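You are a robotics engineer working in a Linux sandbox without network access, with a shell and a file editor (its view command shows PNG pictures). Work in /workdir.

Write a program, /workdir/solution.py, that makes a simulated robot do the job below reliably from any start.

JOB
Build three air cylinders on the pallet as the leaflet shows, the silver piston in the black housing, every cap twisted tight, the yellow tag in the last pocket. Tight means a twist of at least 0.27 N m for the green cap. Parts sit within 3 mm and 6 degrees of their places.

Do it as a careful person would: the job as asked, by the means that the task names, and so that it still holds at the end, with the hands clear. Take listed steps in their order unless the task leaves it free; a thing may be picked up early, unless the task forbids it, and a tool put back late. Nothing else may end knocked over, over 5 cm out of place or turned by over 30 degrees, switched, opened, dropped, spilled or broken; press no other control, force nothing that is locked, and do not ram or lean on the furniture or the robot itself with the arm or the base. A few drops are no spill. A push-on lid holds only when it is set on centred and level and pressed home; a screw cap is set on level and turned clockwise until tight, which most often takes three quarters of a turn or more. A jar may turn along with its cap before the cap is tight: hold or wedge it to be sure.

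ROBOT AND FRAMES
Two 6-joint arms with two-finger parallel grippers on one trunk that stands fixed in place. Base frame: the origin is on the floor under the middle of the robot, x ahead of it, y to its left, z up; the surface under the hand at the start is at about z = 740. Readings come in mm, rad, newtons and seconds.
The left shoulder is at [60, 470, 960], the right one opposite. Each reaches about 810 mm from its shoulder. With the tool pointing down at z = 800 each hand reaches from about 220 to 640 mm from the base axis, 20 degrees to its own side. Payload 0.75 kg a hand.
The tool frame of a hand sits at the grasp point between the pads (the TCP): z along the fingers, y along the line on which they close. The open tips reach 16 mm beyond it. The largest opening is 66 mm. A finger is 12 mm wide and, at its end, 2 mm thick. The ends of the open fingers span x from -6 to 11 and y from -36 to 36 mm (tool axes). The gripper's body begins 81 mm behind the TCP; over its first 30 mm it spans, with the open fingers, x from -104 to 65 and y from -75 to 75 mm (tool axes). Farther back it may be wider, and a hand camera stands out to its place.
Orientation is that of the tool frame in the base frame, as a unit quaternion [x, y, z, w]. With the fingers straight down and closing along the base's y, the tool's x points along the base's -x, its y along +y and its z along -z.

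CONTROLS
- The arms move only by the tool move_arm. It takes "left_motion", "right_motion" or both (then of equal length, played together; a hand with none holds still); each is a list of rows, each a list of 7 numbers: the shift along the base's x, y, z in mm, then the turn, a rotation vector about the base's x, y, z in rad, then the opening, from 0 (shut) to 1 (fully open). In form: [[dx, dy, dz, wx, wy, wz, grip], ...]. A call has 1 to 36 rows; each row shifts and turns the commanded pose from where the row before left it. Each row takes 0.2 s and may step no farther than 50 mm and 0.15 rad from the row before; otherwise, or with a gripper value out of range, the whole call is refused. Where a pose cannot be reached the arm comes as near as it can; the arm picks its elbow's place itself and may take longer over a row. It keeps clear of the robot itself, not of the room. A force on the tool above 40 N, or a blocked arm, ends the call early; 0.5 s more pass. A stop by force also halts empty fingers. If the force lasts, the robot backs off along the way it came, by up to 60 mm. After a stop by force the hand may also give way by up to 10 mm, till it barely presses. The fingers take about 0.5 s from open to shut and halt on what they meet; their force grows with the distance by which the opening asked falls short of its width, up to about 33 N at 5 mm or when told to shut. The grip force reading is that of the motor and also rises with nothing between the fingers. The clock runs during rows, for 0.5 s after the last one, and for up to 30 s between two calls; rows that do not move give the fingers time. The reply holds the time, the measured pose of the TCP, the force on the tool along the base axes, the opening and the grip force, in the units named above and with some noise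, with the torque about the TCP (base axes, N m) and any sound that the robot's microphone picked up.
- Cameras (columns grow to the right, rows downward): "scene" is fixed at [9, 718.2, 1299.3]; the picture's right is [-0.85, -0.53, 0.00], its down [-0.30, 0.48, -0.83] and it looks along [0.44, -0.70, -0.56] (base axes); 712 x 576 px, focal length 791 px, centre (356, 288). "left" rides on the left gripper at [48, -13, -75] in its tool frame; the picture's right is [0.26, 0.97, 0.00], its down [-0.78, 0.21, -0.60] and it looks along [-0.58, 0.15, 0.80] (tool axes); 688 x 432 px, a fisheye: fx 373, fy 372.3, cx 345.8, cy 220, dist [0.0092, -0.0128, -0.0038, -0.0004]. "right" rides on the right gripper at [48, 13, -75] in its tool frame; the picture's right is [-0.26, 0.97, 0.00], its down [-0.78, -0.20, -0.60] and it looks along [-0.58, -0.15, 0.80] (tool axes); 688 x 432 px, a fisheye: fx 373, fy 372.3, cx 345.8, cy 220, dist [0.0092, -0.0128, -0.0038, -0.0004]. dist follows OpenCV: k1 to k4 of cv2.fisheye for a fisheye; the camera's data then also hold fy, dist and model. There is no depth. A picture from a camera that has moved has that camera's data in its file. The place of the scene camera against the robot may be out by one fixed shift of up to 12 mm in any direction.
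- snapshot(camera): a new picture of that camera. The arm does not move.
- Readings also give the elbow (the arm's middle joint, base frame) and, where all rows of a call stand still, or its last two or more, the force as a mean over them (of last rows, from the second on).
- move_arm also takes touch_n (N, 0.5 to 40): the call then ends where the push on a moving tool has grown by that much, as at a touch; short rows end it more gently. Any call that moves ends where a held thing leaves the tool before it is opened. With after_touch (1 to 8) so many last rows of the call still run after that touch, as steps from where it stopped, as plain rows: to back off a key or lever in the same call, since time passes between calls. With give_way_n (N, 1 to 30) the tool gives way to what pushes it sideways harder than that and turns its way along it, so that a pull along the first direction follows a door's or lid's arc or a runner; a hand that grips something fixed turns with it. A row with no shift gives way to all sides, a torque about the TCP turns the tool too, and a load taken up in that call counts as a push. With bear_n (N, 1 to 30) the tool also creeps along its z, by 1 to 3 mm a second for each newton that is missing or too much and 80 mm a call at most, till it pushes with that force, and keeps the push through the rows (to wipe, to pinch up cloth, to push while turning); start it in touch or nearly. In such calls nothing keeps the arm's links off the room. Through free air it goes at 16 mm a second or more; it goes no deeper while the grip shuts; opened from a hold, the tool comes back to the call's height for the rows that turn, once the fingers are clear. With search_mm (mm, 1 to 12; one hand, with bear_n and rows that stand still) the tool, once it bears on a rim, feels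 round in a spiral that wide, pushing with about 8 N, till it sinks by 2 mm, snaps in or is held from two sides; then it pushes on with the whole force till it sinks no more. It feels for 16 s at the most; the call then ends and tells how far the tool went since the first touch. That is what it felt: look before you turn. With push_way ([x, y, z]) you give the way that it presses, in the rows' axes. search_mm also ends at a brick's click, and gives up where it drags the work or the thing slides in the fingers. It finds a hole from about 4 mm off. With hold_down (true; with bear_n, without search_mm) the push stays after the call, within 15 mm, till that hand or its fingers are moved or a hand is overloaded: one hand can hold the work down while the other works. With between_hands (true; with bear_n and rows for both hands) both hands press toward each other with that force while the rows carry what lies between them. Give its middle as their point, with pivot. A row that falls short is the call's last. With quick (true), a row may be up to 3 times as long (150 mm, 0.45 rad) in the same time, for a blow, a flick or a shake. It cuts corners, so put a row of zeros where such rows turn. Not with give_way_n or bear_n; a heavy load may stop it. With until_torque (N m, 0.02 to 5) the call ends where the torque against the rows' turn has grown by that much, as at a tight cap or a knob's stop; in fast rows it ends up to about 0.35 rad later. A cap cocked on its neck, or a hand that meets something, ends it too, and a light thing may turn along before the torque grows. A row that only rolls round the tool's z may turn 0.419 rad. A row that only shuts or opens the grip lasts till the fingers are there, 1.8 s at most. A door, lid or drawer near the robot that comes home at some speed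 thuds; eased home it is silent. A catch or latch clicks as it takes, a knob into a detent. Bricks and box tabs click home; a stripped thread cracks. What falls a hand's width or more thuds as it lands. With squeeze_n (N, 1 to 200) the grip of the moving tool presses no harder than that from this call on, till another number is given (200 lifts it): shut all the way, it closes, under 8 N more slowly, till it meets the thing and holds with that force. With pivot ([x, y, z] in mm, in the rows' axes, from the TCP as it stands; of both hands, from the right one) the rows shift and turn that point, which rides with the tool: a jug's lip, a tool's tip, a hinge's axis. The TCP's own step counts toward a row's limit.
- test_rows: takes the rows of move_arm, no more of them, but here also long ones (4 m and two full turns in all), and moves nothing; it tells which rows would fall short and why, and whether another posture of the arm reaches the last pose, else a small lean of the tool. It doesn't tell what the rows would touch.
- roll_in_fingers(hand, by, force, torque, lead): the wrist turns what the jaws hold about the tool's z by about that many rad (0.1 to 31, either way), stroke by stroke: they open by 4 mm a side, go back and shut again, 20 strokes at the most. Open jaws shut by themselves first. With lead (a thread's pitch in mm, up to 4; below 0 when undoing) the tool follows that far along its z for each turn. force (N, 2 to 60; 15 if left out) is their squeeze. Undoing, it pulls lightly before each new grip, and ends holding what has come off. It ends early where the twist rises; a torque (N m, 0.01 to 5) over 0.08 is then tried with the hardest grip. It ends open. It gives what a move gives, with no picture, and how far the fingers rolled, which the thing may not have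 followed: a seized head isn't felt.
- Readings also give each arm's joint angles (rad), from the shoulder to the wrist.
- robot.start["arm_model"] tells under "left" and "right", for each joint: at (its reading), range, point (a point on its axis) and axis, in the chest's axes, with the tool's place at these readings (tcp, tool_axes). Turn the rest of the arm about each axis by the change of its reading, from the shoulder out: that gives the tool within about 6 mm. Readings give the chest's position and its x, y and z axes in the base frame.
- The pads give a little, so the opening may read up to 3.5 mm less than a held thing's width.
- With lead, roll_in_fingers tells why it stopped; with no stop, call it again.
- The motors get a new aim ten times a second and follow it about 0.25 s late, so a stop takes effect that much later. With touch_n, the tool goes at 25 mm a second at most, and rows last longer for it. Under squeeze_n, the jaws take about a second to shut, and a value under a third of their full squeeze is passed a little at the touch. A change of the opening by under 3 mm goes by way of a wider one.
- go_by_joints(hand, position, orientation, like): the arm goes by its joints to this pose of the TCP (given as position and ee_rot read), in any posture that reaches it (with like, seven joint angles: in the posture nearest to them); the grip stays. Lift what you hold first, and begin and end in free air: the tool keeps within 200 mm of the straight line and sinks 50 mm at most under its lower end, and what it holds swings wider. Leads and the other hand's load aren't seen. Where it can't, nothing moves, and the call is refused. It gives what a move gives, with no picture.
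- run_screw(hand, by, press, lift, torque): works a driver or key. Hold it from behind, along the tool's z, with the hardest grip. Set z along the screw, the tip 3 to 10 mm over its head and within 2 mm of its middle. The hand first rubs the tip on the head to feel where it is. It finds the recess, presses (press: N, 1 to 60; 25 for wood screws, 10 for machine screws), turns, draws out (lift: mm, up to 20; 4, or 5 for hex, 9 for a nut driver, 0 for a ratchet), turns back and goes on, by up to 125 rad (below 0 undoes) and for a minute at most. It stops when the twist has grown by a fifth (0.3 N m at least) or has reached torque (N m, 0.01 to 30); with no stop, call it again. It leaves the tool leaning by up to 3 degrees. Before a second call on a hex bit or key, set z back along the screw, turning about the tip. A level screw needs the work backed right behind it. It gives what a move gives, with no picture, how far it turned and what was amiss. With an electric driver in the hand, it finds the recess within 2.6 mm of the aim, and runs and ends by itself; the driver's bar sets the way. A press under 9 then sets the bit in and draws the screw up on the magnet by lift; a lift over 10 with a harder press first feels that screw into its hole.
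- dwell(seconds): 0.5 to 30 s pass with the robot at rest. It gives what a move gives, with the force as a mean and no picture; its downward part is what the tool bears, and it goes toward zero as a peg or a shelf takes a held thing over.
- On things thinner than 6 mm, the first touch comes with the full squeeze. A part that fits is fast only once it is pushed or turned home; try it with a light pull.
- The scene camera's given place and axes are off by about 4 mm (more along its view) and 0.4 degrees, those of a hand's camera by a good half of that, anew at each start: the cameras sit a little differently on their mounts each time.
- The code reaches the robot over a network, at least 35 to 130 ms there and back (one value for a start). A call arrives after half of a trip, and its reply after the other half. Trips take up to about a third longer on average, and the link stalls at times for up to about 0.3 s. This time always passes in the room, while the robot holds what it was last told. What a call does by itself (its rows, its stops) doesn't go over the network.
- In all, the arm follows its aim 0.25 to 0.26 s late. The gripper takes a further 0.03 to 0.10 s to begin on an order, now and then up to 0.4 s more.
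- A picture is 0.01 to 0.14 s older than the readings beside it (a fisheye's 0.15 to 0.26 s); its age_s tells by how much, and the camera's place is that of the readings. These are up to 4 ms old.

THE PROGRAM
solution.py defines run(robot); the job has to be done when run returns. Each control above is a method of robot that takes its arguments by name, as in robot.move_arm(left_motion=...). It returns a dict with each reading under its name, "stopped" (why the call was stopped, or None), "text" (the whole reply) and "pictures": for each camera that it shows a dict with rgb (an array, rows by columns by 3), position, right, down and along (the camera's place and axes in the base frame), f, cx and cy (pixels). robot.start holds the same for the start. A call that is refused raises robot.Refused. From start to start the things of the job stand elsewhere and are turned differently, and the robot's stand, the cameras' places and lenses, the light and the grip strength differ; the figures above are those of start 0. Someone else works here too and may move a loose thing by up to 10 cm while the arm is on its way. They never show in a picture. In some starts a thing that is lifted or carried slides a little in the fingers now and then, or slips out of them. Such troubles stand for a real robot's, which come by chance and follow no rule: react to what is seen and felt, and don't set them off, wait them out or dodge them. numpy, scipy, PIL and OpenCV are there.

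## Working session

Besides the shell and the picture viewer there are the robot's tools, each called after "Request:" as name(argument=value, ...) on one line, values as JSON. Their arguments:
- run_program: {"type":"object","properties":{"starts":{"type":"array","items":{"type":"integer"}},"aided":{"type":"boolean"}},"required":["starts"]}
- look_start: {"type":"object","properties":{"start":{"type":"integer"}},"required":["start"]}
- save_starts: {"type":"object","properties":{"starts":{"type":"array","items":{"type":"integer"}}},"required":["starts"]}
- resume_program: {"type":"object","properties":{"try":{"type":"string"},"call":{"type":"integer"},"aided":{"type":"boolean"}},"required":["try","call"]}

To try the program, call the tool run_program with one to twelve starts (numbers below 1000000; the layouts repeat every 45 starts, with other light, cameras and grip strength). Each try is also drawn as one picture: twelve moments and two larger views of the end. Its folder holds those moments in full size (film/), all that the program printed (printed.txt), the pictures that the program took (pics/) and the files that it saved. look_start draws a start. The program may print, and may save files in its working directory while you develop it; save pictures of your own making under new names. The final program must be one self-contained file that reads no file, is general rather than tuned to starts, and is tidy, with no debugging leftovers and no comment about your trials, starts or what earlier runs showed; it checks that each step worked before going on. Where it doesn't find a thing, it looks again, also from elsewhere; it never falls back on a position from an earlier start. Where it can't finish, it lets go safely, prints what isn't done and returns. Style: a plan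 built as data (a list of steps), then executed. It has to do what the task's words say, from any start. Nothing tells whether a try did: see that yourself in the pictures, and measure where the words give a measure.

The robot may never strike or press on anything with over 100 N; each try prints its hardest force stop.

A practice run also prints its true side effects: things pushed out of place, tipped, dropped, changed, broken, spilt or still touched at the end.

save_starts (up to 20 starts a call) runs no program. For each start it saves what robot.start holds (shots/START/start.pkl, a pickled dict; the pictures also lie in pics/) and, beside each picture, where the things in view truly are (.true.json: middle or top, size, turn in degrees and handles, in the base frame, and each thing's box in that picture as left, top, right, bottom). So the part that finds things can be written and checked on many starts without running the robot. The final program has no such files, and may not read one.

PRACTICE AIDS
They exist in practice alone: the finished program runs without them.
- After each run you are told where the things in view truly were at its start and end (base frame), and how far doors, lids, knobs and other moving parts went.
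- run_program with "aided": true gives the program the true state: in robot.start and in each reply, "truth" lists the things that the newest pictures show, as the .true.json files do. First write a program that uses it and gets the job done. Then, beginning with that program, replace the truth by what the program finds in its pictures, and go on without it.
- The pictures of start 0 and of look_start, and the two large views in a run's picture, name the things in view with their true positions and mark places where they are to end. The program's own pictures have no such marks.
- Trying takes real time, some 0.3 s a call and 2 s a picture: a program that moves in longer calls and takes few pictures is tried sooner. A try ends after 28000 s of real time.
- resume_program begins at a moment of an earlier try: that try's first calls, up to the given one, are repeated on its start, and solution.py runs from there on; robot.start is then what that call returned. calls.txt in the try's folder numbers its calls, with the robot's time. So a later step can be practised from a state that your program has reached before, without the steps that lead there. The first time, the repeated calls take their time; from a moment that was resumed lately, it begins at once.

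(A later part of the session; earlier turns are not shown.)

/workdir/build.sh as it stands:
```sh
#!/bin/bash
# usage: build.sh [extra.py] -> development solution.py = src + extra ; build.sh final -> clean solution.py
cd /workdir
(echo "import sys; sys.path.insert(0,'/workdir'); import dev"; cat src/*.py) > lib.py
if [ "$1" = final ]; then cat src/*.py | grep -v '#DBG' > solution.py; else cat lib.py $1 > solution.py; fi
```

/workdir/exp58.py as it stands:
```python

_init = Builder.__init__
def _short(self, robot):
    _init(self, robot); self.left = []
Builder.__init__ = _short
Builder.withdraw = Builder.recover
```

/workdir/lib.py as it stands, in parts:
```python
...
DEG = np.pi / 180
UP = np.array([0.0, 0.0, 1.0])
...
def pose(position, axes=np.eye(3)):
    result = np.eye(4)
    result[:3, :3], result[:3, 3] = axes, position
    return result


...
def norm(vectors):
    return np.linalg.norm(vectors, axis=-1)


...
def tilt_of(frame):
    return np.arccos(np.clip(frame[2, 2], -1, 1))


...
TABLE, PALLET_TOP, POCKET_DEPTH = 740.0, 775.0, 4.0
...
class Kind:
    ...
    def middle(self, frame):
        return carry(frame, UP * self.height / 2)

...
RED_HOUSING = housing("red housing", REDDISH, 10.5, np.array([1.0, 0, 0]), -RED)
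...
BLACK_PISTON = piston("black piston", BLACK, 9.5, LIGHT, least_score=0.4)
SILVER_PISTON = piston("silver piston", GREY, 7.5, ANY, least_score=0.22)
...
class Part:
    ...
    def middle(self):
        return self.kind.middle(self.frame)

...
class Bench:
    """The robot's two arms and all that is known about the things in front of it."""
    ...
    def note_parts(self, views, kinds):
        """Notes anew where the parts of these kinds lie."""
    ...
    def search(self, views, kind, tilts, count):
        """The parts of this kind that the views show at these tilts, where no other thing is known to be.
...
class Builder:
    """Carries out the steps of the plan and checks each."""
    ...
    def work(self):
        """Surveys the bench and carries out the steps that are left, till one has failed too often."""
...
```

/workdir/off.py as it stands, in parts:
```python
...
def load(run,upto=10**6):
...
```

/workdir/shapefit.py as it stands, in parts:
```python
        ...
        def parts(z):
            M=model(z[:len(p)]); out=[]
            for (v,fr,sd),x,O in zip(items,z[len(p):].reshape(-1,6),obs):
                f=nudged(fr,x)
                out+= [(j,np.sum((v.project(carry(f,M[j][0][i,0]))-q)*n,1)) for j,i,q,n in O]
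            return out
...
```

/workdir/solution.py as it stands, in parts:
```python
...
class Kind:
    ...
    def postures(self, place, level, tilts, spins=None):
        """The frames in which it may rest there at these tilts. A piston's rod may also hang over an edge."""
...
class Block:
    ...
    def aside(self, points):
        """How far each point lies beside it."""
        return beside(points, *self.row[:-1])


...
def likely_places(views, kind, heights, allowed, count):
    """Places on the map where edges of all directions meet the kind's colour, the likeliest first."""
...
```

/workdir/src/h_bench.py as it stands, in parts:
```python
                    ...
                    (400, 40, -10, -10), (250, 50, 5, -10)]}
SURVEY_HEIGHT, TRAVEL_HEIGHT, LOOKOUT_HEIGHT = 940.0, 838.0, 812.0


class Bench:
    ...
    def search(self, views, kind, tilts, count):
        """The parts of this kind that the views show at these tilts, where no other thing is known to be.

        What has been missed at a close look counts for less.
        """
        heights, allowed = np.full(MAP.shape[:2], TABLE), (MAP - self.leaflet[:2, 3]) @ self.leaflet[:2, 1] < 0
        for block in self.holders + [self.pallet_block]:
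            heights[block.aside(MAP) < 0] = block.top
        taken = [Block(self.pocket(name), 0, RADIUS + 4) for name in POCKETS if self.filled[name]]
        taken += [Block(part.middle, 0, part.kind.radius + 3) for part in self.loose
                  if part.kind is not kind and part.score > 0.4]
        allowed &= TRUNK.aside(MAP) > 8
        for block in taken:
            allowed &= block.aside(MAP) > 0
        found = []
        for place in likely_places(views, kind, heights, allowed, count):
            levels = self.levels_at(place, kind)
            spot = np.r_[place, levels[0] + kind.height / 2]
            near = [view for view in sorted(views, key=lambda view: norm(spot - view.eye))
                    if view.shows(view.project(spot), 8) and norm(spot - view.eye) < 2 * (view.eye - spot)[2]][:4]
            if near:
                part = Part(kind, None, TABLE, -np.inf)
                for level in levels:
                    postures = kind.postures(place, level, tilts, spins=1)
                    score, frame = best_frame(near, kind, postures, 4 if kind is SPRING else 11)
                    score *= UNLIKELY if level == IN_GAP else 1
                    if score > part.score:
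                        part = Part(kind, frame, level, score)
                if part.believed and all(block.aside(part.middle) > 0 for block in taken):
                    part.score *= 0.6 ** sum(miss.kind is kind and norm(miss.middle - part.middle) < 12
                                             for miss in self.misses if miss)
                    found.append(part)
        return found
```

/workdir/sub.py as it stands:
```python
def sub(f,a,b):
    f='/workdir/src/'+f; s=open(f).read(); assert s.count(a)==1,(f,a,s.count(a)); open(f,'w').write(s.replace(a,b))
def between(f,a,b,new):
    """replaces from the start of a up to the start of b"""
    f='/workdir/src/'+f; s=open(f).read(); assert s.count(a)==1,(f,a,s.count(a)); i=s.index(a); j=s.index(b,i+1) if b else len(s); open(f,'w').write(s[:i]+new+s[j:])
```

View /workdir/v/t58.png

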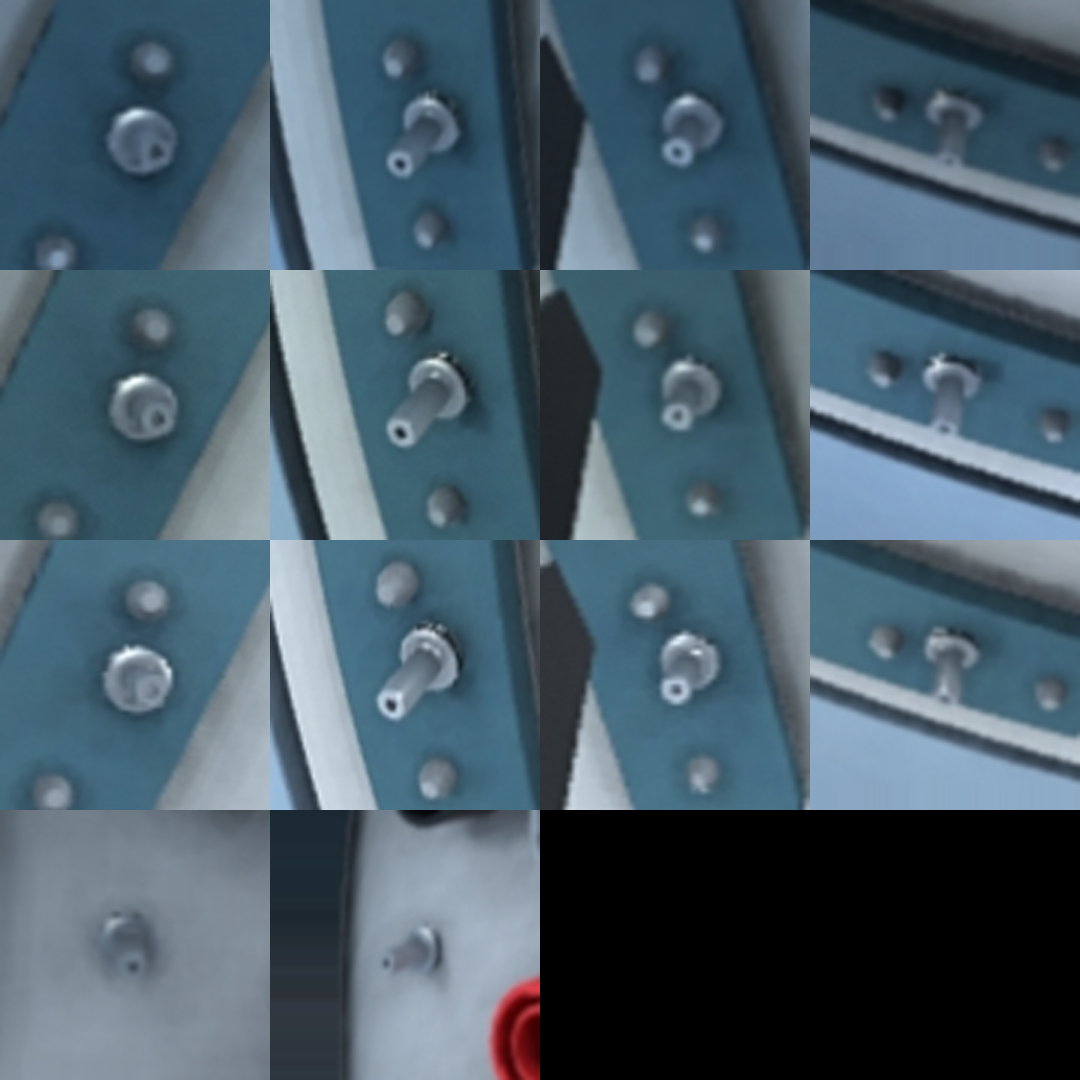

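```bash
cd /workdir && python - <<'EOF'
import glob,os,re,collections
L=collections.defaultdict(list)
for f in sorted(glob.glob('runs/*/rec.pkl')):
    r=f.split('/')[1]; L[int(r.split('start')[1].split('_')[0])%45].append(r)
print(len(L)); print(' '.join(v[-1] for k,v in sorted(L.items())))
print(' '.join(r for k,v in sorted(L.items()) for r in v[:-1] if r>'044'))
EOF
cat > t58c.py <<'EOF'
import sys,pickle,os,time
from lib import *
import lib
cv2.setNumThreads(1)
for run in sys.argv[1:]:
    os.makedirs('/tmp/w'+run,exist_ok=True); os.chdir('/tmp/w'+run)
    f=open(f'/workdir/runs/{run}/rec.pkl','rb'); recs=[]
    try:
        while len(recs)<60: recs.append(pickle.load(f))
    except Exception: pass
    dev.records=lambda r:recs
    dev.R=R=dev.Rec(None,(run,100000),save=False)
    truth={}
    for rec in R.old[:60]:
        for t in rec[2].get('truth') or []: truth.setdefault(t['name'],t)
    b=Builder(R); got=[]
    def np_(self,views,kinds):
        got.append(views); raise dev.End()
    old=Bench.note_parts; Bench.note_parts=np_
    try: b.work()
    except (dev.End,Exception) as e: pass
    Bench.note_parts=old
    if not got or 'silver piston' not in truth: print(run,'no replay',flush=True); continue
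    views=got[0]; b.note_parts(views,[])
    T=np.array(truth['silver piston']['centre'])
    for n,t in truth.items():
        k=RED_HOUSING if 'housing' in n or 'tag' in n or 'green' in n else BLACK_PISTON if 'black piston' in n else None
        if k: b.loose.append(Part(k,pose(np.array(t['centre'])-UP*k.height/2),TABLE))
    lp0=lib.likely_places; C=[]
    def lp(*a):
        r=lp0(*a); C.append(r); return r
    lib.likely_places=lp
    t0=time.time(); parts=b.search(views,SILVER_PISTON,SILVER_PISTON.tilts,30); lib.likely_places=lp0
    d=norm(C[0]-T[:2]); parts.sort(key=lambda p:-p.score)
    tr=[p for p in parts if norm((p.middle-T)[:2])<12]; fa=[p for p in parts if p not in tr]
    print(run,'tilt',truth['silver piston'].get('tilt'),'rank',np.argmax(d<14) if (d<14).any() else None,'true',['%.2f t%.0f'%(p.score,tilt_of(p.frame)/DEG) for p in tr[:1]],'false',['%.2f t%.0f r%d %s %s'%(p.score,tilt_of(p.frame)/DEG,np.argmin(norm(C[0]-p.middle[:2])),p.middle.round(),[n for n,t in truth.items() if norm((p.middle-t['centre'])[:2])<18]) for p in fa[:2]],'%.0fs'%(time.time()-t0),flush=True)
EOF
export OMP_NUM_THREADS=1 OPENBLAS_NUM_THREADS=1; time (python t58c.py 058_start1045  > /tmp/o1 & python t58c.py 058_start1047  >/tmp/o2; wait); cat /tmp/o1 /tmp/o2
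```

```text
31
051_start45 028_start1 041_start2 056_start49 055_start95 032_start6 041_start7 039_start8 027_start9 058_start1135 039_start11 058_start1047 028_start16 055_start64 037_start20 027_start25 047_start26 047_start27 047_start29 047_start31 047_start32 047_start33 053_start1024 047_start35 047_start36 047_start37 047_start38 047_start39 047_start40 028_start42 056_start88
050_start0 050_start45 050_start90 051_start0 055_start139 055_start49 055_start94 056_start139 055_start50 058_start1045 058_start1090 055_start109 050_start1024 050_start124 050_start169 050_start34 050_start79 051_start1024 051_start124 051_start34 051_start79 052_start1024 055_start1033 055_start133 055_start178 055_start223 055_start88 056_start1033 056_start178 056_start223 056_start268 056_start313
Traceback (most recent call last):
  File "/workdir/t58c.py", line 24, in <module>
    views=got[0]; b.note_parts(views,[])
                  ^^^^^^^^^^^^
AttributeError: 'Builder' object has no attribute 'note_parts'
Traceback (most recent call last):
  File "/workdir/t58c.py", line 24, in <module>
    views=got[0]; b.note_parts(views,[])
                  ^^^^^^^^^^^^
AttributeError: 'Builder' object has no attribute 'note_parts'

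real	0m6.573s
user	0m12.369s
sys	0m0.327s
```

```bash
cd /workdir && sed -i 's/views=got\[0\]; b.note_parts/views=got[0]; b=b.bench; b.note_parts/' t58c.py
export OMP_NUM_THREADS=1 OPENBLAS_NUM_THREADS=1; time (timeout 280 python t58c.py 058_start1045 058_start1090 051_start45 028_start1 041_start2 056_start49 055_start95 032_start6 041_start7 039_start8 027_start9 039_start11 028_start16 055_start64 037_start20 027_start25 > /tmp/o1 2>&1 & timeout 280 python t58c.py 058_start1047 047_start26 047_start27 047_start29 047_start31 047_start32 047_start33 050_start34 047_start35 047_start36 047_start37 047_start38 047_start39 047_start40 028_start42 056_start88 >/tmp/o2 2>&1; wait); cat /tmp/o1 /tmp/o2
```

```text
058_start1045 tilt 0 rank 18 true ['0.57 t0'] false ['0.32 t118 r1 [ 565. -144.  743.] []', "0.25 t118 r2 [574. -73. 743.] ['bronze spring']"] 35s
058_start1090 tilt 0 rank 16 true ['0.60 t0'] false ['0.27 t118 r8 [ 569. -149.  743.] []', "0.25 t118 r14 [569. -84. 743.] ['bronze spring']"] 36s
051_start45 tilt 0 rank 0 true ['0.49 t0'] false ['0.26 t118 r2 [282. 416. 743.] []', "0.22 t0 r20 [268.   2. 750.] ['bronze spring']"] 36s
028_start1 no replay
041_start2 tilt 0 rank 0 true ['0.53 t0'] false ['0.22 t118 r12 [ 482. -179.  743.] []'] 38s
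056_start49 tilt 102 rank 0 true ['0.40 t118'] false ['0.25 t118 r1 [281. 468. 743.] []', '0.24 t118 r21 [ 561. -429.  743.] []'] 42s
055_start95 tilt 102 rank 0 true ['0.43 t102'] false ['0.33 t118 r9 [ 328. -209.  743.] []', '0.31 t118 r5 [ 571. -109.  743.] []'] 45s
058_start1047 tilt 0 rank 22 true ['0.36 t0'] false ['0.34 t118 r26 [466. 497. 743.] []', '0.32 t118 r18 [444. 513. 743.] []'] 38s
047_start26 tilt 0 rank 0 true ['0.50 t0'] false ['0.35 t118 r18 [628. 254. 743.] []', '0.22 t118 r1 [395. 370. 743.] []'] 36s
047_start27 tilt 0 rank 1 true ['0.48 t0'] false ['0.30 t118 r20 [582. 341. 743.] []', '0.26 t118 r0 [379. 470. 743.] []'] 39s
047_start29 tilt 0 rank 0 true ['0.42 t0'] false ['0.25 t118 r3 [387. 417. 743.] []'] 50s
047_start31 tilt 0 rank 0 true ['0.42 t0'] false [] 54s
real	4m40.022s
user	9m11.071s
sys	0m0.588s
```

```bash
cd /workdir && cat > e.py <<'EOF'
from sub import *
sub('h_bench.py', '''        What has been missed at a close look counts for less.
        """''', '''        What has been missed at a close look counts for less. A silver piston that stands shows few edges, so it is
        sought in that posture at many more places.
        """''')
sub('h_bench.py', '''        found = []
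        for place in likely_places(views, kind, heights, allowed, count):
''', '''        found, further = [], 80 * (kind is SILVER_PISTON)
        for rank, place in enumerate(likely_places(views, kind, heights, allowed, count + further)):
''')
sub('h_bench.py', '''kind.postures(place, level, tilts, spins=1)''', '''kind.postures(place, level, tilts if rank < count else tilts[:1], spins=1)''')
EOF
python e.py && ./build.sh exp58.py && cp final_v4.py solution.py && sed -i 's/SILVER_PISTON.tilts,30/SILVER_PISTON.tilts,6/' t58c.py
export OMP_NUM_THREADS=1 OPENBLAS_NUM_THREADS=1; time (timeout 280 python t58c.py 058_start1045 058_start1090 058_start1135 051_start45 041_start2 056_start49 055_start95 055_start139 041_start7 039_start8 039_start11 055_start64 037_start20 055_start109 056_start1033 056_start178 > /tmp/o1 2>&1 & timeout 280 python t58c.py 058_start1047 047_start26 047_start27 047_start29 047_start31 047_start32 047_start33 050_start34 047_start35 047_start36 047_start37 047_start38 047_start39 047_start40 056_start88 056_start223 >/tmp/o2 2>&1; wait); cat /tmp/o1 /tmp/o2
```

```text
058_start1045 tilt 0 rank 18 true ['0.57 t0'] false ['0.32 t118 r1 [ 565. -144.  743.] []', "0.25 t118 r2 [574. -73. 743.] ['bronze spring']"] 9s
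058_start1090 tilt 0 rank 16 true ['0.60 t0'] false ['0.27 t0 r33 [ 600. -177.  750.] []'] 14s
058_start1135 tilt 0 rank 6 true ['0.56 t0'] false ['0.25 t0 r31 [ 593. -177.  750.] []', '0.23 t118 r5 [ 522. -141.  743.] []'] 11s
051_start45 tilt 0 rank 0 true ['0.49 t0'] false ['0.26 t118 r2 [282. 416. 743.] []', "0.22 t0 r20 [268.   2. 750.] ['bronze spring']"] 14s
041_start2 tilt 0 rank 0 true ['0.53 t0'] false [] 11s
056_start49 tilt 102 rank 0 true ['0.40 t118'] false ['0.25 t118 r1 [281. 468. 743.] []', '0.22 t0 r4 [269. 227. 750.] []'] 8s
055_start95 tilt 102 rank 0 true ['0.43 t102'] false ['0.31 t118 r5 [ 571. -109.  743.] []', '0.24 t0 r56 [184. -69. 750.] []'] 11s
055_start139 tilt 102 rank 0 true ['0.30 t118'] false ['0.29 t118 r3 [ 564. -421.  743.] []'] 7s
041_start7 tilt 0 rank 0 true ['0.49 t0'] false ['0.30 t118 r4 [ 576. -104.  743.] []'] 10s
039_start8 tilt 0 rank 3 true ['0.43 t0'] false ['0.30 t118 r0 [336. 422. 743.] []', '0.25 t118 r1 [356. 414. 743.] []'] 10s
039_start11 tilt 0 rank 2 true ['0.61 t0'] false [] 13s
055_start64 tilt 102 rank 0 true ['0.40 t102'] false ['0.27 t118 r1 [326. 421. 743.] []', '0.26 t118 r1 [338. 416. 743.] []'] 10s
037_start20 tilt 0 rank 4 true ['0.42 t0'] false ['0.28 t118 r0 [347. 372. 743.] []'] 11s
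055_start109 tilt 102 rank 0 true ['0.41 t102'] false ['0.24 t118 r3 [346. 411. 743.] []'] 13s
056_start1033 tilt 102 rank 0 true ['0.41 t102'] false ['0.23 t0 r31 [ 554. -193.  750.] []', '0.22 t118 r3 [ 506. -160.  743.] []'] 18s
056_start178 tilt 102 rank 0 true ['0.34 t102'] false [] 14s
058_start1047 tilt 0 rank 22 true ['0.36 t0'] false ['0.25 t118 r2 [ 196. -312.  743.] []', '0.23 t118 r3 [ 544. -267.  743.] []'] 9s
047_start26 tilt 0 rank 0 true ['0.50 t0'] false ['0.23 t0 r37 [187. -74. 750.] []', '0.22 t118 r1 [395. 370. 743.] []'] 15s
047_start27 tilt 0 rank 1 true ['0.48 t0'] false ['0.26 t118 r0 [379. 470. 743.] []', '0.26 t118 r2 [514. 454. 743.] []'] 14s
047_start29 tilt 0 rank 0 true ['0.42 t0'] false ['0.25 t118 r3 [387. 417. 743.] []'] 12s
047_start31 tilt 0 rank 0 true ['0.42 t0'] false [] 13s
047_start32 tilt 0 rank 0 true ['0.54 t0'] false ['0.26 t118 r3 [ 584. -149.  743.] []', "0.22 t0 r12 [ 416. -164.  750.] ['bronze spring']"] 10s
047_start33 tilt 0 rank 0 true ['0.44 t0'] false ["0.26 t118 r1 [523. -84. 743.] ['bronze spring']", "0.24 t0 r1 [513. -80. 750.] ['bronze spring']"] 12s
050_start34 tilt 0 rank 0 true ['0.37 t0'] false [] 10s
047_start35 tilt 0 rank 0 true ['0.50 t0'] false ['0.26 t118 r2 [332. 418. 743.] []', '0.23 t0 r4 [462. -94. 750.] []'] 8s
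047_start36 tilt 0 rank 0 true ['0.59 t0'] false ['0.24 t118 r4 [ 445. -163.  743.] []'] 10s
047_start37 tilt 0 rank 0 true ['0.50 t0'] false [] 11s
047_start38 tilt 0 rank 2 true ['0.40 t0'] false [] 13s
047_start39 tilt 0 rank 0 true ['0.39 t0'] false ['0.26 t0 r3 [343.  87. 750.] []'] 15s
047_start40 tilt 0 rank 1 true ['0.41 t0'] false ['0.23 t0 r58 [466. -94. 764.] []'] 16s
056_start88 tilt 102 rank 0 true ['0.43 t102'] false ['0.24 t118 r3 [ 426. -189.  743.] []'] 11s
real	4m40.020s
user	9m3.120s
sys	0m1.089s
```

```bash
cd /workdir && cat > e.py <<'EOF'
from sub import *
sub('h_bench.py', '''sought in that posture at many more places.''', '''sought in that posture at many more places, where it has to show clearly.''')
sub('h_bench.py', '''                if part.believed and all(block.aside(part.middle) > 0 for block in taken):
''', '''                clear = part.believed and (rank < count or part.score > CLEAR_PISTON)
                if clear and all(block.aside(part.middle) > 0 for block in taken):
''')
sub('h_bench.py', '''80 * (kind is SILVER_PISTON)''', '''FURTHER_PLACES * (kind is SILVER_PISTON)''')
sub('h_bench.py', '''SURVEY_HEIGHT, TRAVEL_HEIGHT, LOOKOUT_HEIGHT = 940.0, 838.0, 812.0
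''', '''SURVEY_HEIGHT, TRAVEL_HEIGHT, LOOKOUT_HEIGHT = 940.0, 838.0, 812.0
FURTHER_PLACES, CLEAR_PISTON = 80, 0.3
''')
EOF
python e.py && ./build.sh final && cp solution.py final_v5.py && cp -r src src_bak59 && diff final_v4.py solution.py; grep -n "dev\.\|DBG" solution.py; awk 'length>120' solution.py; python -m pyflakes solution.py 2>&1 | head -3; python -c "import solution"
export OMP_NUM_THREADS=1 OPENBLAS_NUM_THREADS=1; (timeout 100 python t58c.py 058_start1045 > /tmp/o1 2>&1 & timeout 100 python t58c.py 058_start1047 >/tmp/o2 2>&1; wait); cat /tmp/o1 /tmp/o2
```

```text
1264a1265
> FURTHER_PLACES, CLEAR_PISTON = 80, 0.3
1596c1597,1598
<         What has been missed at a close look counts for less.
---
>         What has been missed at a close look counts for less. A silver piston that stands shows few edges, so it is
>         sought in that posture at many more places, where it has to show clearly.
1607,1608c1609,1610
<         found = []
<         for place in likely_places(views, kind, heights, allowed, count):
---
>         found, further = [], FURTHER_PLACES * (kind is SILVER_PISTON)
>         for rank, place in enumerate(likely_places(views, kind, heights, allowed, count + further)):
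1616c1618
<                     postures = kind.postures(place, level, tilts, spins=1)
---
>                     postures = kind.postures(place, level, tilts if rank < count else tilts[:1], spins=1)
1621c1623,1624
<                 if part.believed and all(block.aside(part.middle) > 0 for block in taken):
---
>                 clear = part.believed and (rank < count or part.score > CLEAR_PISTON)
>                 if clear and all(block.aside(part.middle) > 0 for block in taken):
python3.13: No module named pyflakes
058_start1045 tilt 0 rank 18 true ['0.57 t0'] false ['0.32 t118 r1 [ 565. -144.  743.] []', "0.25 t118 r2 [574. -73. 743.] ['bronze spring']"] 11s
058_start1047 tilt 0 rank 22 true ['0.36 t0'] false ['0.25 t118 r2 [ 196. -312.  743.] []', '0.23 t118 r3 [ 544. -267.  743.] []'] 12s
```

Request:
run_program(starts=[1180,1092,1049,1050,1051,1052,1053,1054,1055,1056,1057,1058])

```text
start 1180: the program ran to its end; ended at 574 s after 331 calls; force stops 0; side effects: none; picture: runs/059_start1180/film.png
truly, at the start (base frame, mm): assembly pallet middle [430.0, 60.0, 757.0], turned -90.0 degrees; red housing middle [301.0, 56.0, 752.0], turned -77.0 degrees; black piston middle [272.0, -162.0, 750.0], turned -167.0 degrees; bronze spring middle [564.0, -79.0, 747.0], turned -7.0 degrees; black housing middle [287.0, -23.0, 752.0], turned 118.0 degrees; silver piston middle [469.0, -112.0, 764.0], turned 19.0 degrees; bronze spring middle [559.0, -146.0, 748.0], turned 47.0 degrees; silver housing middle [297.0, 124.0, 752.0], turned 37.0 degrees; black piston middle [525.0, 12.0, 750.0], turned -127.0 degrees; bronze spring middle [571.0, 105.0, 748.0], turned -84.0 degrees; yellow data tag middle [236.0, 254.0, 749.0], turned -80.0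 degrees; green cap middle [340.0, 198.0, 765.0], turned -89.0 degrees; green cap middle [412.0, 199.0, 765.0], turned -89.0 degrees; green cap middle [484.0, 201.0, 765.0], turned -89.0 degrees; piston holder middle [373.0, -122.0, 750.0], turned -88.0 degrees; cap holder middle [412.0, 199.0, 752.0], turned -89.0 degrees
truly, at the end (base frame, mm): assembly pallet middle [430.0, 60.0, 757.0], turned -90.0 degrees; red housing middle [464.0, 120.0, 783.0], turned -76.0 degrees; black piston middle [272.0, -162.0, 750.0], turned -167.0 degrees; bronze spring middle [564.0, -79.0, 747.0], turned -7.0 degrees; black housing middle [464.0, 0.0, 783.0], turned 58.0 degrees; silver piston middle [464.0, 1.0, 784.0], turned 53.0 degrees; bronze spring middle [559.0, -146.0, 748.0], turned 47.0 degrees; silver housing middle [394.0, 0.0, 783.0], turned 113.0 degrees; black piston middle [463.0, 120.0, 784.0], turned -7.0 degrees; bronze spring middle [571.0, 105.0, 748.0], turned -84.0 degrees; yellow data tag middle [236.0, 254.0, 749.0], turned -80.0 degrees; green cap middle [340.0, 198.0, 765.0], turned -89.0 degrees; green cap middle [412.0, 199.0, 765.0], turned -89.0 degrees; green cap middle [484.0, 201.0, 765.0], turned -89.0 degrees; piston holder middle [373.0, -122.0, 750.0], turned -88.0 degrees; cap holder middle [412.0, 199.0, 752.0], turned -89.0 degrees
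fit the black piston (front right pocket): no black piston could be taken where one had been seen
fit the black piston (front right pocket): the black piston is no longer under the hand
fit the black piston (front right pocket): no black piston could be taken where one had been seen
fit the black piston (front right pocket): no black piston could be taken where one had been seen
fit the black piston (front right pocket): no black piston could be taken where one had been seen
fit the black piston (front right pocket): no black piston could be taken where one had been seen
fit the black piston (front right pocket): no black piston could be taken where one had been seen
fit the black piston (front right pocket): the black piston is no longer under the hand
not done: fit the black piston (front right pocket)
not done: fit the spring (back left pocket)
not done: fit the spring (back right pocket)
not done: fit the spring (front right pocket)
not done: fit the green cap (back left pocket)
not done: tighten the cylinder (back left pocket)
not done: fit the green cap (back right pocket)
not done: tighten the cylinder (back right pocket)
not done: fit the green cap (front right pocket)
not done: tighten the cylinder (front right pocket)
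not done: fit the yellow tag (front left pocket)

start 1092: the program ran to its end; ended at 1080 s after 762 calls; force stops 0; side effects: none; picture: runs/059_start1092/film.png
truly, at the start (base frame, mm): assembly pallet middle [436.0, -93.0, 757.0], turned -93.0 degrees; red housing middle [324.0, -104.0, 752.0], turned -72.0 degrees; black piston middle [454.0, -300.0, 750.0], turned -50.0 degrees; bronze spring middle [536.0, -35.0, 748.0], turned -163.0 degrees; black housing middle [246.0, -161.0, 752.0], turned -84.0 degrees; silver piston middle [309.0, -176.0, 750.0], turned 2.0 degrees; bronze spring middle [550.0, -181.0, 748.0], turned -10.0 degrees; silver housing middle [259.0, -96.0, 752.0], turned -102.0 degrees; black piston middle [336.0, -41.0, 750.0], turned -165.0 degrees; bronze spring middle [536.0, -78.0, 748.0], turned 35.0 degrees; yellow data tag middle [292.0, 33.0, 749.0], turned -82.0 degrees; green cap middle [369.0, 48.0, 765.0], turned -81.0 degrees; green cap middle [440.0, 60.0, 765.0], turned -81.0 degrees; green cap middle [511.0, 71.0, 765.0], turned -81.0 degrees; cap holder middle [440.0, 60.0, 752.0], turned -81.0 degrees; piston holder middle [390.0, -245.0, 750.0], turned -90.0 degrees
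truly, at the end (base frame, mm): assembly pallet middle [436.0, -93.0, 757.0], turned -93.0 degrees; red housing middle [475.0, -35.0, 783.0], turned 109.0 degrees; black housing middle [466.0, -155.0, 783.0], turned 4.0 degrees; silver housing middle [398.0, -150.0, 783.0], turned -101.0 degrees; black piston middle [398.0, -150.0, 784.0], turned -164.0 degrees; yellow data tag middle [404.0, -32.0, 780.0], turned 53.0 degrees; green cap middle [475.0, -35.0, 796.0], turned -128.0 degrees; green cap middle [466.0, -155.0, 796.0], turned 121.0 degrees; green cap middle [398.0, -150.0, 796.0], turned -135.0 degrees; piston holder middle [390.0, -245.0, 750.0], turned -90.0 degrees; cap holder middle [440.0, 60.0, 752.0], turned -81.0 degrees; red t-shirt middle [483.0, 268.0, 764.0]; leaflet middle [712.0, -69.0, 873.0], turned -96.0 degrees
the cap turns but does not take; trying again
the cap turns but does not take; trying again

start 1049: the program ran to its end; ended at 1049 s after 685 calls; force stops 0; side effects: none; picture: runs/059_start1049/film.png
truly, at the start (base frame, mm): assembly pallet middle [430.0, -40.0, 757.0], turned -90.0 degrees; red housing middle [563.0, -111.0, 752.0], turned 90.0 degrees; black piston middle [332.0, 44.0, 750.0], turned 6.0 degrees; bronze spring middle [563.0, -56.0, 748.0], turned 173.0 degrees; black housing middle [322.0, -15.0, 752.0], turned -161.0 degrees; silver piston middle [423.0, -204.0, 764.0], turned 74.0 degrees; bronze spring middle [570.0, -171.0, 748.0], turned -165.0 degrees; silver housing middle [235.0, -14.0, 752.0], turned -67.0 degrees; black piston middle [326.0, -100.0, 750.0], turned -27.0 degrees; bronze spring middle [304.0, -235.0, 762.0], turned -161.0 degrees; yellow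 data tag middle [264.0, 148.0, 749.0], turned -124.0 degrees; green cap middle [368.0, 133.0, 765.0], turned -71.0 degrees; green cap middle [436.0, 156.0, 765.0], turned -71.0 degrees; green cap middle [504.0, 179.0, 765.0], turned -71.0 degrees; cap holder middle [436.0, 156.0, 752.0], turned -71.0 degrees; piston holder middle [384.0, -216.0, 750.0], turned -88.0 degrees
truly, at the end (base frame, mm): assembly pallet middle [430.0, -41.0, 757.0], turned -91.0 degrees; red housing middle [466.0, 18.0, 783.0], turned 105.0 degrees; black housing middle [464.0, -100.0, 783.0], turned -80.0 degrees; silver housing middle [394.0, -100.0, 783.0], turned -66.0 degrees; yellow data tag middle [396.0, 18.0, 780.0], turned -34.0 degrees; green cap middle [466.0, 18.0, 796.0], turned -15.0 degrees; green cap middle [464.0, -100.0, 796.0], turned 19.0 degrees; green cap middle [394.0, -100.0, 796.0], turned 178.0 degrees; cap holder middle [436.0, 156.0, 752.0], turned -71.0 degrees; piston holder middle [384.0, -216.0, 750.0], turned -88.0 degrees; red t-shirt middle [483.0, 318.0, 764.0]; leaflet middle [710.0, -34.0, 873.0], turned -87.0 degrees
the cap turns but does not take; trying again

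start 1050: the program ran to its end; ended at 1152 s after 717 calls; force stops 0; side effects: none; picture: runs/059_start1050/film.png
truly, at the start (base frame, mm): assembly pallet middle [480.0, 57.0, 757.0], turned -88.0 degrees; red housing middle [363.0, 74.0, 752.0], turned -109.0 degrees; black piston middle [516.0, -151.0, 750.0], turned -34.0 degrees; bronze spring middle [572.0, 114.0, 748.0], turned -144.0 degrees; black housing middle [343.0, -16.0, 752.0], turned -111.0 degrees; silver piston middle [468.0, -148.0, 750.0], turned -137.0 degrees; bronze spring middle [346.0, -161.0, 748.0], turned -42.0 degrees; silver housing middle [306.0, 145.0, 752.0], turned -105.0 degrees; black piston middle [610.0, -13.0, 750.0], turned -119.0 degrees; bronze spring middle [357.0, 148.0, 748.0], turned -94.0 degrees; yellow data tag middle [425.0, 313.0, 749.0], turned -97.0 degrees; green cap middle [444.0, 229.0, 765.0], turned -103.0 degrees; green cap middle [514.0, 213.0, 765.0], turned -103.0 degrees; green cap middle [584.0, 197.0, 765.0], turned -103.0 degrees; piston holder middle [440.0, -95.0, 750.0], turned -90.0 degrees; cap holder middle [514.0, 213.0, 752.0], turned -103.0 degrees
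truly, at the end (base frame, mm): assembly pallet middle [480.0, 57.0, 757.0], turned -89.0 degrees; red housing middle [513.0, 117.0, 783.0], turned -112.0 degrees; black piston middle [446.0, -4.0, 784.0], turned -110.0 degrees; bronze spring middle [448.0, -5.0, 786.0], turned 47.0 degrees; black housing middle [516.0, -3.0, 783.0], turned -97.0 degrees; silver housing middle [446.0, -3.0, 783.0], turned 41.0 degrees; yellow data tag middle [444.0, 116.0, 780.0], turned 86.0 degrees; green cap middle [446.0, -3.0, 796.0], turned -80.0 degrees; green cap middle [513.0, 117.0, 796.0], turned 129.0 degrees; green cap middle [516.0, -3.0, 796.0], turned 146.0 degrees; piston holder middle [440.0, -95.0, 750.0], turned -90.0 degrees; cap holder middle [514.0, 213.0, 752.0], turned -103.0 degrees; red t-shirt middle [533.0, 418.0, 764.0]

start 1051: the program ran to its end; ended at 930 s after 633 calls; force stops 0; side effects: none; picture: runs/059_start1051/film.png
truly, at the start (base frame, mm): assembly pallet middle [390.0, 157.0, 757.0], turned -93.0 degrees; red housing middle [521.0, 188.0, 752.0], turned -70.0 degrees; black piston middle [287.0, 47.0, 750.0], turned -149.0 degrees; bronze spring middle [240.0, -55.0, 747.0], turned 2.0 degrees; black housing middle [270.0, 137.0, 752.0], turned 112.0 degrees; silver piston middle [492.0, 71.0, 750.0], turned 172.0 degrees; bronze spring middle [334.0, -45.0, 748.0], turned -81.0 degrees; silver housing middle [228.0, 208.0, 752.0], turned 160.0 degrees; black piston middle [274.0, -30.0, 750.0], turned 12.0 degrees; bronze spring middle [511.0, -49.0, 748.0], turned -127.0 degrees; yellow data tag middle [288.0, 386.0, 749.0], turned 77.0 degrees; green cap middle [280.0, 299.0, 765.0], turned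 -85.0 degrees; green cap middle [351.0, 305.0, 765.0], turned -85.0 degrees; green cap middle [423.0, 311.0, 765.0], turned -85.0 degrees; cap holder middle [351.0, 305.0, 752.0], turned -85.0 degrees; piston holder middle [340.0, 5.0, 750.0], turned -90.0 degrees
truly, at the end (base frame, mm): assembly pallet middle [390.0, 157.0, 757.0], turned -93.0 degrees; red housing middle [429.0, 214.0, 783.0], turned -54.0 degrees; black housing middle [422.0, 95.0, 783.0], turned 111.0 degrees; silver housing middle [352.0, 99.0, 783.0], turned 160.0 degrees; yellow data tag middle [359.0, 218.0, 780.0], turned 76.0 degrees; green cap middle [352.0, 99.0, 796.0], turned 40.0 degrees; green cap middle [429.0, 214.0, 796.0], turned -54.0 degrees; green cap middle [422.0, 95.0, 796.0], turned -132.0 degrees; cap holder middle [351.0, 305.0, 752.0], turned -85.0 degrees; piston holder middle [340.0, 5.0, 750.0], turned -90.0 degrees; red t-shirt middle [433.0, 518.0, 764.0]; leaflet middle [670.0, 210.0, 873.0], turned -90.0 degrees

start 1052: the program ran to its end; ended at 1252 s after 817 calls; force stops 0; side effects: none; picture: runs/059_start1052/film.png
truly, at the start (base frame, mm): assembly pallet middle [430.0, 10.0, 757.0], turned -90.0 degrees; red housing middle [543.0, 114.0, 752.0], turned -142.0 degrees; black piston middle [331.0, -189.0, 750.0], turned -169.0 degrees; bronze spring middle [308.0, -84.0, 748.0], turned 117.0 degrees; black housing middle [235.0, -74.0, 752.0], turned -97.0 degrees; silver piston middle [399.0, -215.0, 750.0], turned -149.0 degrees; bronze spring middle [527.0, -24.0, 748.0], turned -38.0 degrees; silver housing middle [287.0, -3.0, 752.0], turned 36.0 degrees; black piston middle [570.0, -19.0, 750.0],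 turned 20.0 degrees; bronze spring middle [347.0, -101.0, 748.0], turned -166.0 degrees; yellow data tag middle [299.0, 80.0, 749.0], turned 167.0 degrees; green cap middle [325.0, 186.0, 765.0], turned -81.0 degrees; green cap middle [396.0, 197.0, 765.0], turned -81.0 degrees; green cap middle [468.0, 208.0, 765.0], turned -81.0 degrees; cap holder middle [396.0, 197.0, 752.0], turned -81.0 degrees; red t-shirt middle [483.0, 368.0, 764.0]
truly, at the end (base frame, mm): assembly pallet middle [428.0, 9.0, 757.0], turned -90.0 degrees; red housing middle [463.0, 68.0, 783.0], turned -128.0 degrees; black housing middle [463.0, -51.0, 783.0], turned -173.0 degrees; silver housing middle [392.0, -51.0, 783.0], turned -128.0 degrees; yellow data tag middle [392.0, 69.0, 780.0], turned 168.0 degrees; green cap middle [392.0, -51.0, 796.0], turned -160.0 degrees; green cap middle [463.0, -51.0, 796.0], turned -174.0 degrees; green cap middle [463.0, 68.0, 796.0], turned 134.0 degrees; cap holder middle [396.0, 197.0, 752.0], turned -81.0 degrees; red t-shirt middle [483.0, 368.0, 764.0]; piston holder middle [390.0, -145.0, 750.0], turned -90.0 degrees; leaflet middle [728.0, 25.0, 873.0], turned -95.0 degrees
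the cap turns but does not take; trying again
the cap turns but does not take; trying again
the cap turns but does not take; trying again

start 1053: the program ran to its end; ended at 1055 s after 695 calls; force stops 0; side effects: none; picture: runs/059_start1053/film.png
truly, at the start (base frame, mm): assembly pallet middle [430.0, -90.0, 757.0], turned -90.0 degrees; red housing middle [324.0, -71.0, 752.0], turned -172.0 degrees; black piston middle [245.0, -231.0, 764.0], turned -95.0 degrees; bronze spring middle [558.0, -282.0, 748.0], turned -38.0 degrees; black housing middle [267.0, -145.0, 752.0], turned -109.0 degrees; silver piston middle [279.0, -242.0, 764.0], turned 74.0 degrees; bronze spring middle [527.0, -15.0, 748.0], turned -152.0 degrees; silver housing middle [263.0, -16.0, 752.0], turned -90.0 degrees; black piston middle [519.0, -111.0, 750.0], turned -83.0 degrees; bronze spring middle [393.0, -314.0, 748.0], turned -150.0 degrees; yellow data tag middle [236.0, 83.0, 749.0], turned -114.0 degrees; green cap middle [362.0, 119.0, 765.0], turned -103.0 degrees; green cap middle [432.0, 102.0, 765.0], turned -103.0 degrees; green cap middle [502.0, 85.0, 765.0], turned -103.0 degrees; cap holder middle [432.0, 102.0, 752.0], turned -103.0 degrees; piston holder middle [375.0, -241.0, 750.0], turned -95.0 degrees
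truly, at the end (base frame, mm): assembly pallet middle [428.0, -93.0, 757.0], turned -91.0 degrees; red housing middle [465.0, -34.0, 783.0], turned 111.0 degrees; black piston middle [464.0, -34.0, 784.0], turned 24.0 degrees; bronze spring middle [465.0, -33.0, 786.0], turned -100.0 degrees; black housing middle [463.0, -153.0, 783.0], turned -113.0 degrees; bronze spring middle [393.0, -155.0, 786.0], turned -173.0 degrees; silver housing middle [392.0, -153.0, 783.0], turned 106.0 degrees; black piston middle [392.0, -153.0, 784.0], turned -82.0 degrees; yellow data tag middle [395.0, -34.0, 780.0], turned -10.0 degrees; green cap middle [465.0, -34.0, 796.0], turned 109.0 degrees; green cap middle [463.0, -153.0, 796.0], turned -101.0 degrees; green cap middle [392.0, -153.0, 796.0], turned -23.0 degrees; cap holder middle [432.0, 102.0, 752.0], turned -103.0 degrees; piston holder middle [375.0, -241.0, 750.0], turned -95.0 degrees; red t-shirt middle [483.0, 268.0, 764.0]; leaflet middle [733.0, -39.0, 873.0], turned -93.0 degrees
fit the spring (front right pocket): no spring could be taken where one had been seen
the cap turns but does not take; trying again

start 1054: the program ran to its end; ended at 1099 s after 727 calls; force stops 0; side effects: none; picture: runs/059_start1054/film.png
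truly, at the start (base frame, mm): assembly pallet middle [440.0, 104.0, 757.0], turned -87.0 degrees; red housing middle [547.0, 242.0, 752.0], turned 147.0 degrees; black piston middle [324.0, -98.0, 750.0], turned -175.0 degrees; bronze spring middle [278.0, -21.0, 762.0], turned -104.0 degrees; black housing middle [258.0, 118.0, 752.0], turned -179.0 degrees; silver piston middle [370.0, 27.0, 746.0], turned 21.0 degrees; bronze spring middle [571.0, -13.0, 748.0], turned 97.0 degrees; silver housing middle [323.0, 160.0, 752.0], turned -116.0 degrees; black piston middle [571.0, -100.0, 750.0], turned 67.0 degrees; bronze spring middle [340.0, 104.0, 748.0], turned -74.0 degrees; yellow data tag middle [517.0, 310.0, 749.0], turned -89.0 degrees; green cap middle [294.0, 289.0, 765.0], turned -99.0 degrees; green cap middle [365.0, 277.0, 765.0], turned -99.0 degrees; green cap middle [436.0, 265.0, 765.0], turned -99.0 degrees; piston holder middle [384.0, -38.0, 750.0], turned -89.0 degrees; cap holder middle [365.0, 277.0, 752.0], turned -99.0 degrees
truly, at the end (base frame, mm): assembly pallet middle [437.0, 104.0, 757.0], turned -88.0 degrees; red housing middle [470.0, 164.0, 783.0], turned 148.0 degrees; black housing middle [475.0, 46.0, 783.0], turned 49.0 degrees; silver housing middle [404.0, 44.0, 783.0], turned -100.0 degrees; yellow data tag middle [400.0, 162.0, 780.0], turned -88.0 degrees; green cap middle [404.0, 44.0, 796.0], turned 159.0 degrees; green cap middle [475.0, 46.0, 796.0], turned -74.0 degrees; green cap middle [470.0, 164.0, 796.0], turned -91.0 degrees; piston holder middle [384.0, -38.0, 750.0], turned -89.0 degrees; cap holder middle [365.0, 277.0, 752.0], turned -100.0 degrees; red t-shirt middle [483.0, 468.0, 764.0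]; leaflet middle [722.0, 131.0, 873.0], turned -86.0 degrees
fit the black piston (front right pocket): the black piston is no longer under the hand
fit the black piston (front right pocket): no black piston could be taken where one had been seen
the cap turns but does not take; trying again

start 1055: the program ran to its end; ended at 1105 s after 754 calls; force stops 0; side effects: none; picture: runs/059_start1055/film.png
truly, at the start (base frame, mm): assembly pallet middle [410.0, 81.0, 757.0], turned -91.0 degrees; red housing middle [272.0, 64.0, 752.0], turned -115.0 degrees; black piston middle [331.0, -51.0, 750.0], turned 28.0 degrees; bronze spring middle [517.0, 15.0, 748.0], turned 83.0 degrees; black housing middle [279.0, -7.0, 752.0], turned -82.0 degrees; silver piston middle [545.0, 111.0, 750.0], turned 156.0 degrees; bronze spring middle [568.0, -49.0, 748.0], turned -116.0 degrees; silver housing middle [292.0, 151.0, 752.0], turned -95.0 degrees; black piston middle [451.0, -165.0, 747.0], turned -131.0 degrees; bronze spring middle [526.0, -134.0, 748.0], turned -55.0 degrees; yellow data tag middle [252.0, 224.0, 749.0], turned -108.0 degrees; green cap middle [362.0, 242.0, 765.0], turned -78.0 degrees; green cap middle [432.0, 256.0, 765.0], turned -78.0 degrees; green cap middle [503.0, 271.0, 765.0], turned -78.0 degrees; piston holder middle [363.0, -102.0, 750.0], turned -89.0 degrees; cap holder middle [432.0, 256.0, 752.0], turned -78.0 degrees
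truly, at the end (base frame, mm): assembly pallet middle [409.0, 82.0, 757.0], turned -91.0 degrees; red housing middle [444.0, 141.0, 783.0], turned -114.0 degrees; black housing middle [442.0, 22.0, 783.0], turned -98.0 degrees; silver piston middle [442.0, 21.0, 784.0], turned 177.0 degrees; bronze spring middle [373.0, 21.0, 786.0], turned -31.0 degrees; silver housing middle [373.0, 22.0, 783.0], turned -96.0 degrees; black piston middle [372.0, 22.0, 784.0], turned 29.0 degrees; bronze spring middle [443.0, 21.0, 786.0], turned 2.0 degrees; yellow data tag middle [374.0, 141.0, 780.0], turned -107.0 degrees; green cap middle [444.0, 141.0, 796.0], turned -129.0 degrees; green cap middle [442.0, 22.0, 796.0], turned 0.0 degrees; green cap middle [373.0, 22.0, 796.0], turned -113.0 degrees; piston holder middle [363.0, -102.0, 750.0], turned -89.0 degrees; cap holder middle [432.0, 256.0, 752.0], turned -78.0 degrees; red t-shirt middle [483.0, 418.0, 764.0]
fit the silver housing (front right pocket): the silver housing is no longer under the hand
the cap turns but does not take; trying again
the cap turns but does not take; trying again

start 1056: the program ran to its end; ended at 924 s after 607 calls; force stops 0; side effects: none; picture: runs/059_start1056/film.png
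truly, at the start (base frame, mm): assembly pallet middle [432.0, 12.0, 757.0], turned -93.0 degrees; red housing middle [318.0, 35.0, 752.0], turned 65.0 degrees; black piston middle [342.0, -187.0, 750.0], turned 23.0 degrees; bronze spring middle [553.0, -98.0, 748.0], turned 77.0 degrees; black housing middle [305.0, -42.0, 752.0], turned -94.0 degrees; silver piston middle [310.0, -97.0, 750.0], turned 10.0 degrees; bronze spring middle [405.0, -110.0, 748.0], turned 118.0 degrees; silver housing middle [238.0, 50.0, 752.0], turned -71.0 degrees; black piston middle [448.0, -121.0, 764.0], turned -70.0 degrees; bronze spring middle [564.0, -3.0, 748.0], turned 0.0 degrees; yellow data tag middle [271.0, 196.0, 749.0], turned -119.0 degrees; green cap middle [389.0, 205.0, 765.0], turned -93.0 degrees; green cap middle [461.0, 201.0, 765.0], turned -93.0 degrees; green cap middle [533.0, 198.0, 765.0], turned -93.0 degrees; piston holder middle [390.0, -145.0, 750.0], turned -90.0 degrees; cap holder middle [461.0, 201.0, 752.0], turned -93.0 degrees
truly, at the end (base frame, mm): assembly pallet middle [431.0, 11.0, 757.0], turned -93.0 degrees; red housing middle [468.0, 69.0, 783.0], turned 96.0 degrees; black housing middle [462.0, -51.0, 783.0], turned -66.0 degrees; silver housing middle [393.0, -47.0, 783.0], turned -71.0 degrees; yellow data tag middle [399.0, 71.0, 780.0], turned -120.0 degrees; green cap middle [462.0, -51.0, 796.0], turned -69.0 degrees; green cap middle [393.0, -47.0, 796.0], turned 170.0 degrees; green cap middle [468.0, 69.0, 796.0], turned -145.0 degrees; piston holder middle [390.0, -145.0, 750.0], turned -90.0 degrees; cap holder middle [461.0, 202.0, 752.0], turned -92.0 degrees; red t-shirt middle [483.0, 368.0, 764.0]

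start 1057: the program ran to its end; ended at 1192 s after 790 calls; force stops 0; side effects: none; picture: runs/059_start1057/film.png
truly, at the start (base frame, mm): assembly pallet middle [430.0, 10.0, 757.0], turned -90.0 degrees; red housing middle [277.0, 41.0, 752.0], turned -79.0 degrees; black piston middle [317.0, -34.0, 750.0], turned 77.0 degrees; bronze spring middle [534.0, -89.0, 748.0], turned 155.0 degrees; black housing middle [250.0, -19.0, 752.0], turned -88.0 degrees; silver piston middle [539.0, 56.0, 750.0], turned 97.0 degrees; bronze spring middle [369.0, -166.0, 762.0], turned -153.0 degrees; silver housing middle [266.0, 106.0, 752.0], turned -67.0 degrees; black piston middle [291.0, -213.0, 750.0], turned 127.0 degrees; bronze spring middle [334.0, -103.0, 748.0], turned 124.0 degrees; yellow data tag middle [573.0, -21.0, 749.0], turned 58.0 degrees; green cap middle [285.0, 192.0, 765.0], turned -93.0 degrees; green cap middle [357.0, 188.0, 765.0], turned -93.0 degrees; green cap middle [429.0, 184.0, 765.0], turned -93.0 degrees; piston holder middle [390.0, -145.0, 750.0], turned -90.0 degrees; cap holder middle [357.0, 188.0, 752.0], turned -93.0 degrees
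truly, at the end (base frame, mm): assembly pallet middle [428.0, 8.0, 757.0], turned -90.0 degrees; red housing middle [463.0, 67.0, 783.0], turned 128.0 degrees; black housing middle [463.0, -50.0, 783.0], turned 170.0 degrees; silver housing middle [393.0, -50.0, 783.0], turned -68.0 degrees; yellow data tag middle [394.0, 68.0, 780.0], turned 103.0 degrees; green cap middle [393.0, -50.0, 796.0], turned 156.0 degrees; green cap middle [463.0, -50.0, 796.0], turned 18.0 degrees; green cap middle [463.0, 67.0, 796.0], turned 60.0 degrees; cap holder middle [357.0, 188.0, 752.0], turned -93.0 degrees; piston holder middle [390.0, -145.0, 750.0], turned -90.0 degrees; red t-shirt middle [483.0, 368.0, 764.0]
the cap turns but does not take; trying again
the cap turns but does not take; trying again
the cap turns but does not take; trying again

start 1058: the program ran to its end; ended at 1185 s after 799 calls; force stops 0; side effects: none; picture: runs/059_start1058/film.png
truly, at the start (base frame, mm): assembly pallet middle [447.0, 18.0, 757.0], turned -93.0 degrees; red housing middle [305.0, 10.0, 752.0], turned -90.0 degrees; black piston middle [422.0, -189.0, 750.0], turned 142.0 degrees; bronze spring middle [573.0, -173.0, 748.0], turned 145.0 degrees; black housing middle [275.0, -52.0, 752.0], turned -153.0 degrees; silver piston middle [571.0, 21.0, 750.0], turned -84.0 degrees; bronze spring middle [307.0, 52.0, 748.0], turned 179.0 degrees; silver housing middle [231.0, 18.0, 752.0], turned -87.0 degrees; black piston middle [377.0, -107.0, 750.0], turned -52.0 degrees; bronze spring middle [561.0, -218.0, 748.0], turned 40.0 degrees; yellow data tag middle [374.0, 268.0, 749.0], turned -89.0 degrees; green cap middle [341.0, 190.0, 765.0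], turned -85.0 degrees; green cap middle [412.0, 196.0, 765.0], turned -85.0 degrees; green cap middle [484.0, 202.0, 765.0], turned -85.0 degrees; cap holder middle [412.0, 196.0, 752.0], turned -85.0 degrees; piston holder middle [390.0, -145.0, 750.0], turned -90.0 degrees
truly, at the end (base frame, mm): assembly pallet middle [449.0, 20.0, 757.0], turned -93.0 degrees; red housing middle [487.0, 78.0, 783.0], turned -88.0 degrees; black piston middle [487.0, 78.0, 784.0], turned 77.0 degrees; black housing middle [480.0, -41.0, 783.0], turned -89.0 degrees; silver housing middle [411.0, -37.0, 783.0], turned 50.0 degrees; yellow data tag middle [417.0, 81.0, 780.0], turned -90.0 degrees; green cap middle [480.0, -41.0, 796.0], turned 16.0 degrees; green cap middle [487.0, 78.0, 796.0], turned -105.0 degrees; green cap middle [411.0, -37.0, 796.0], turned 171.0 degrees; cap holder middle [412.0, 196.0, 752.0], turned -85.0 degrees; red t-shirt middle [483.0, 368.0, 764.0]; piston holder middle [390.0, -145.0, 750.0], turned -90.0 degrees
fit the red housing (back left pocket): the red housing is no longer under the hand
fit the red housing (back left pocket): no red housing could be taken where one had been seen
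the cap turns but does not take; trying again
the cap turns but does not take; trying again
```

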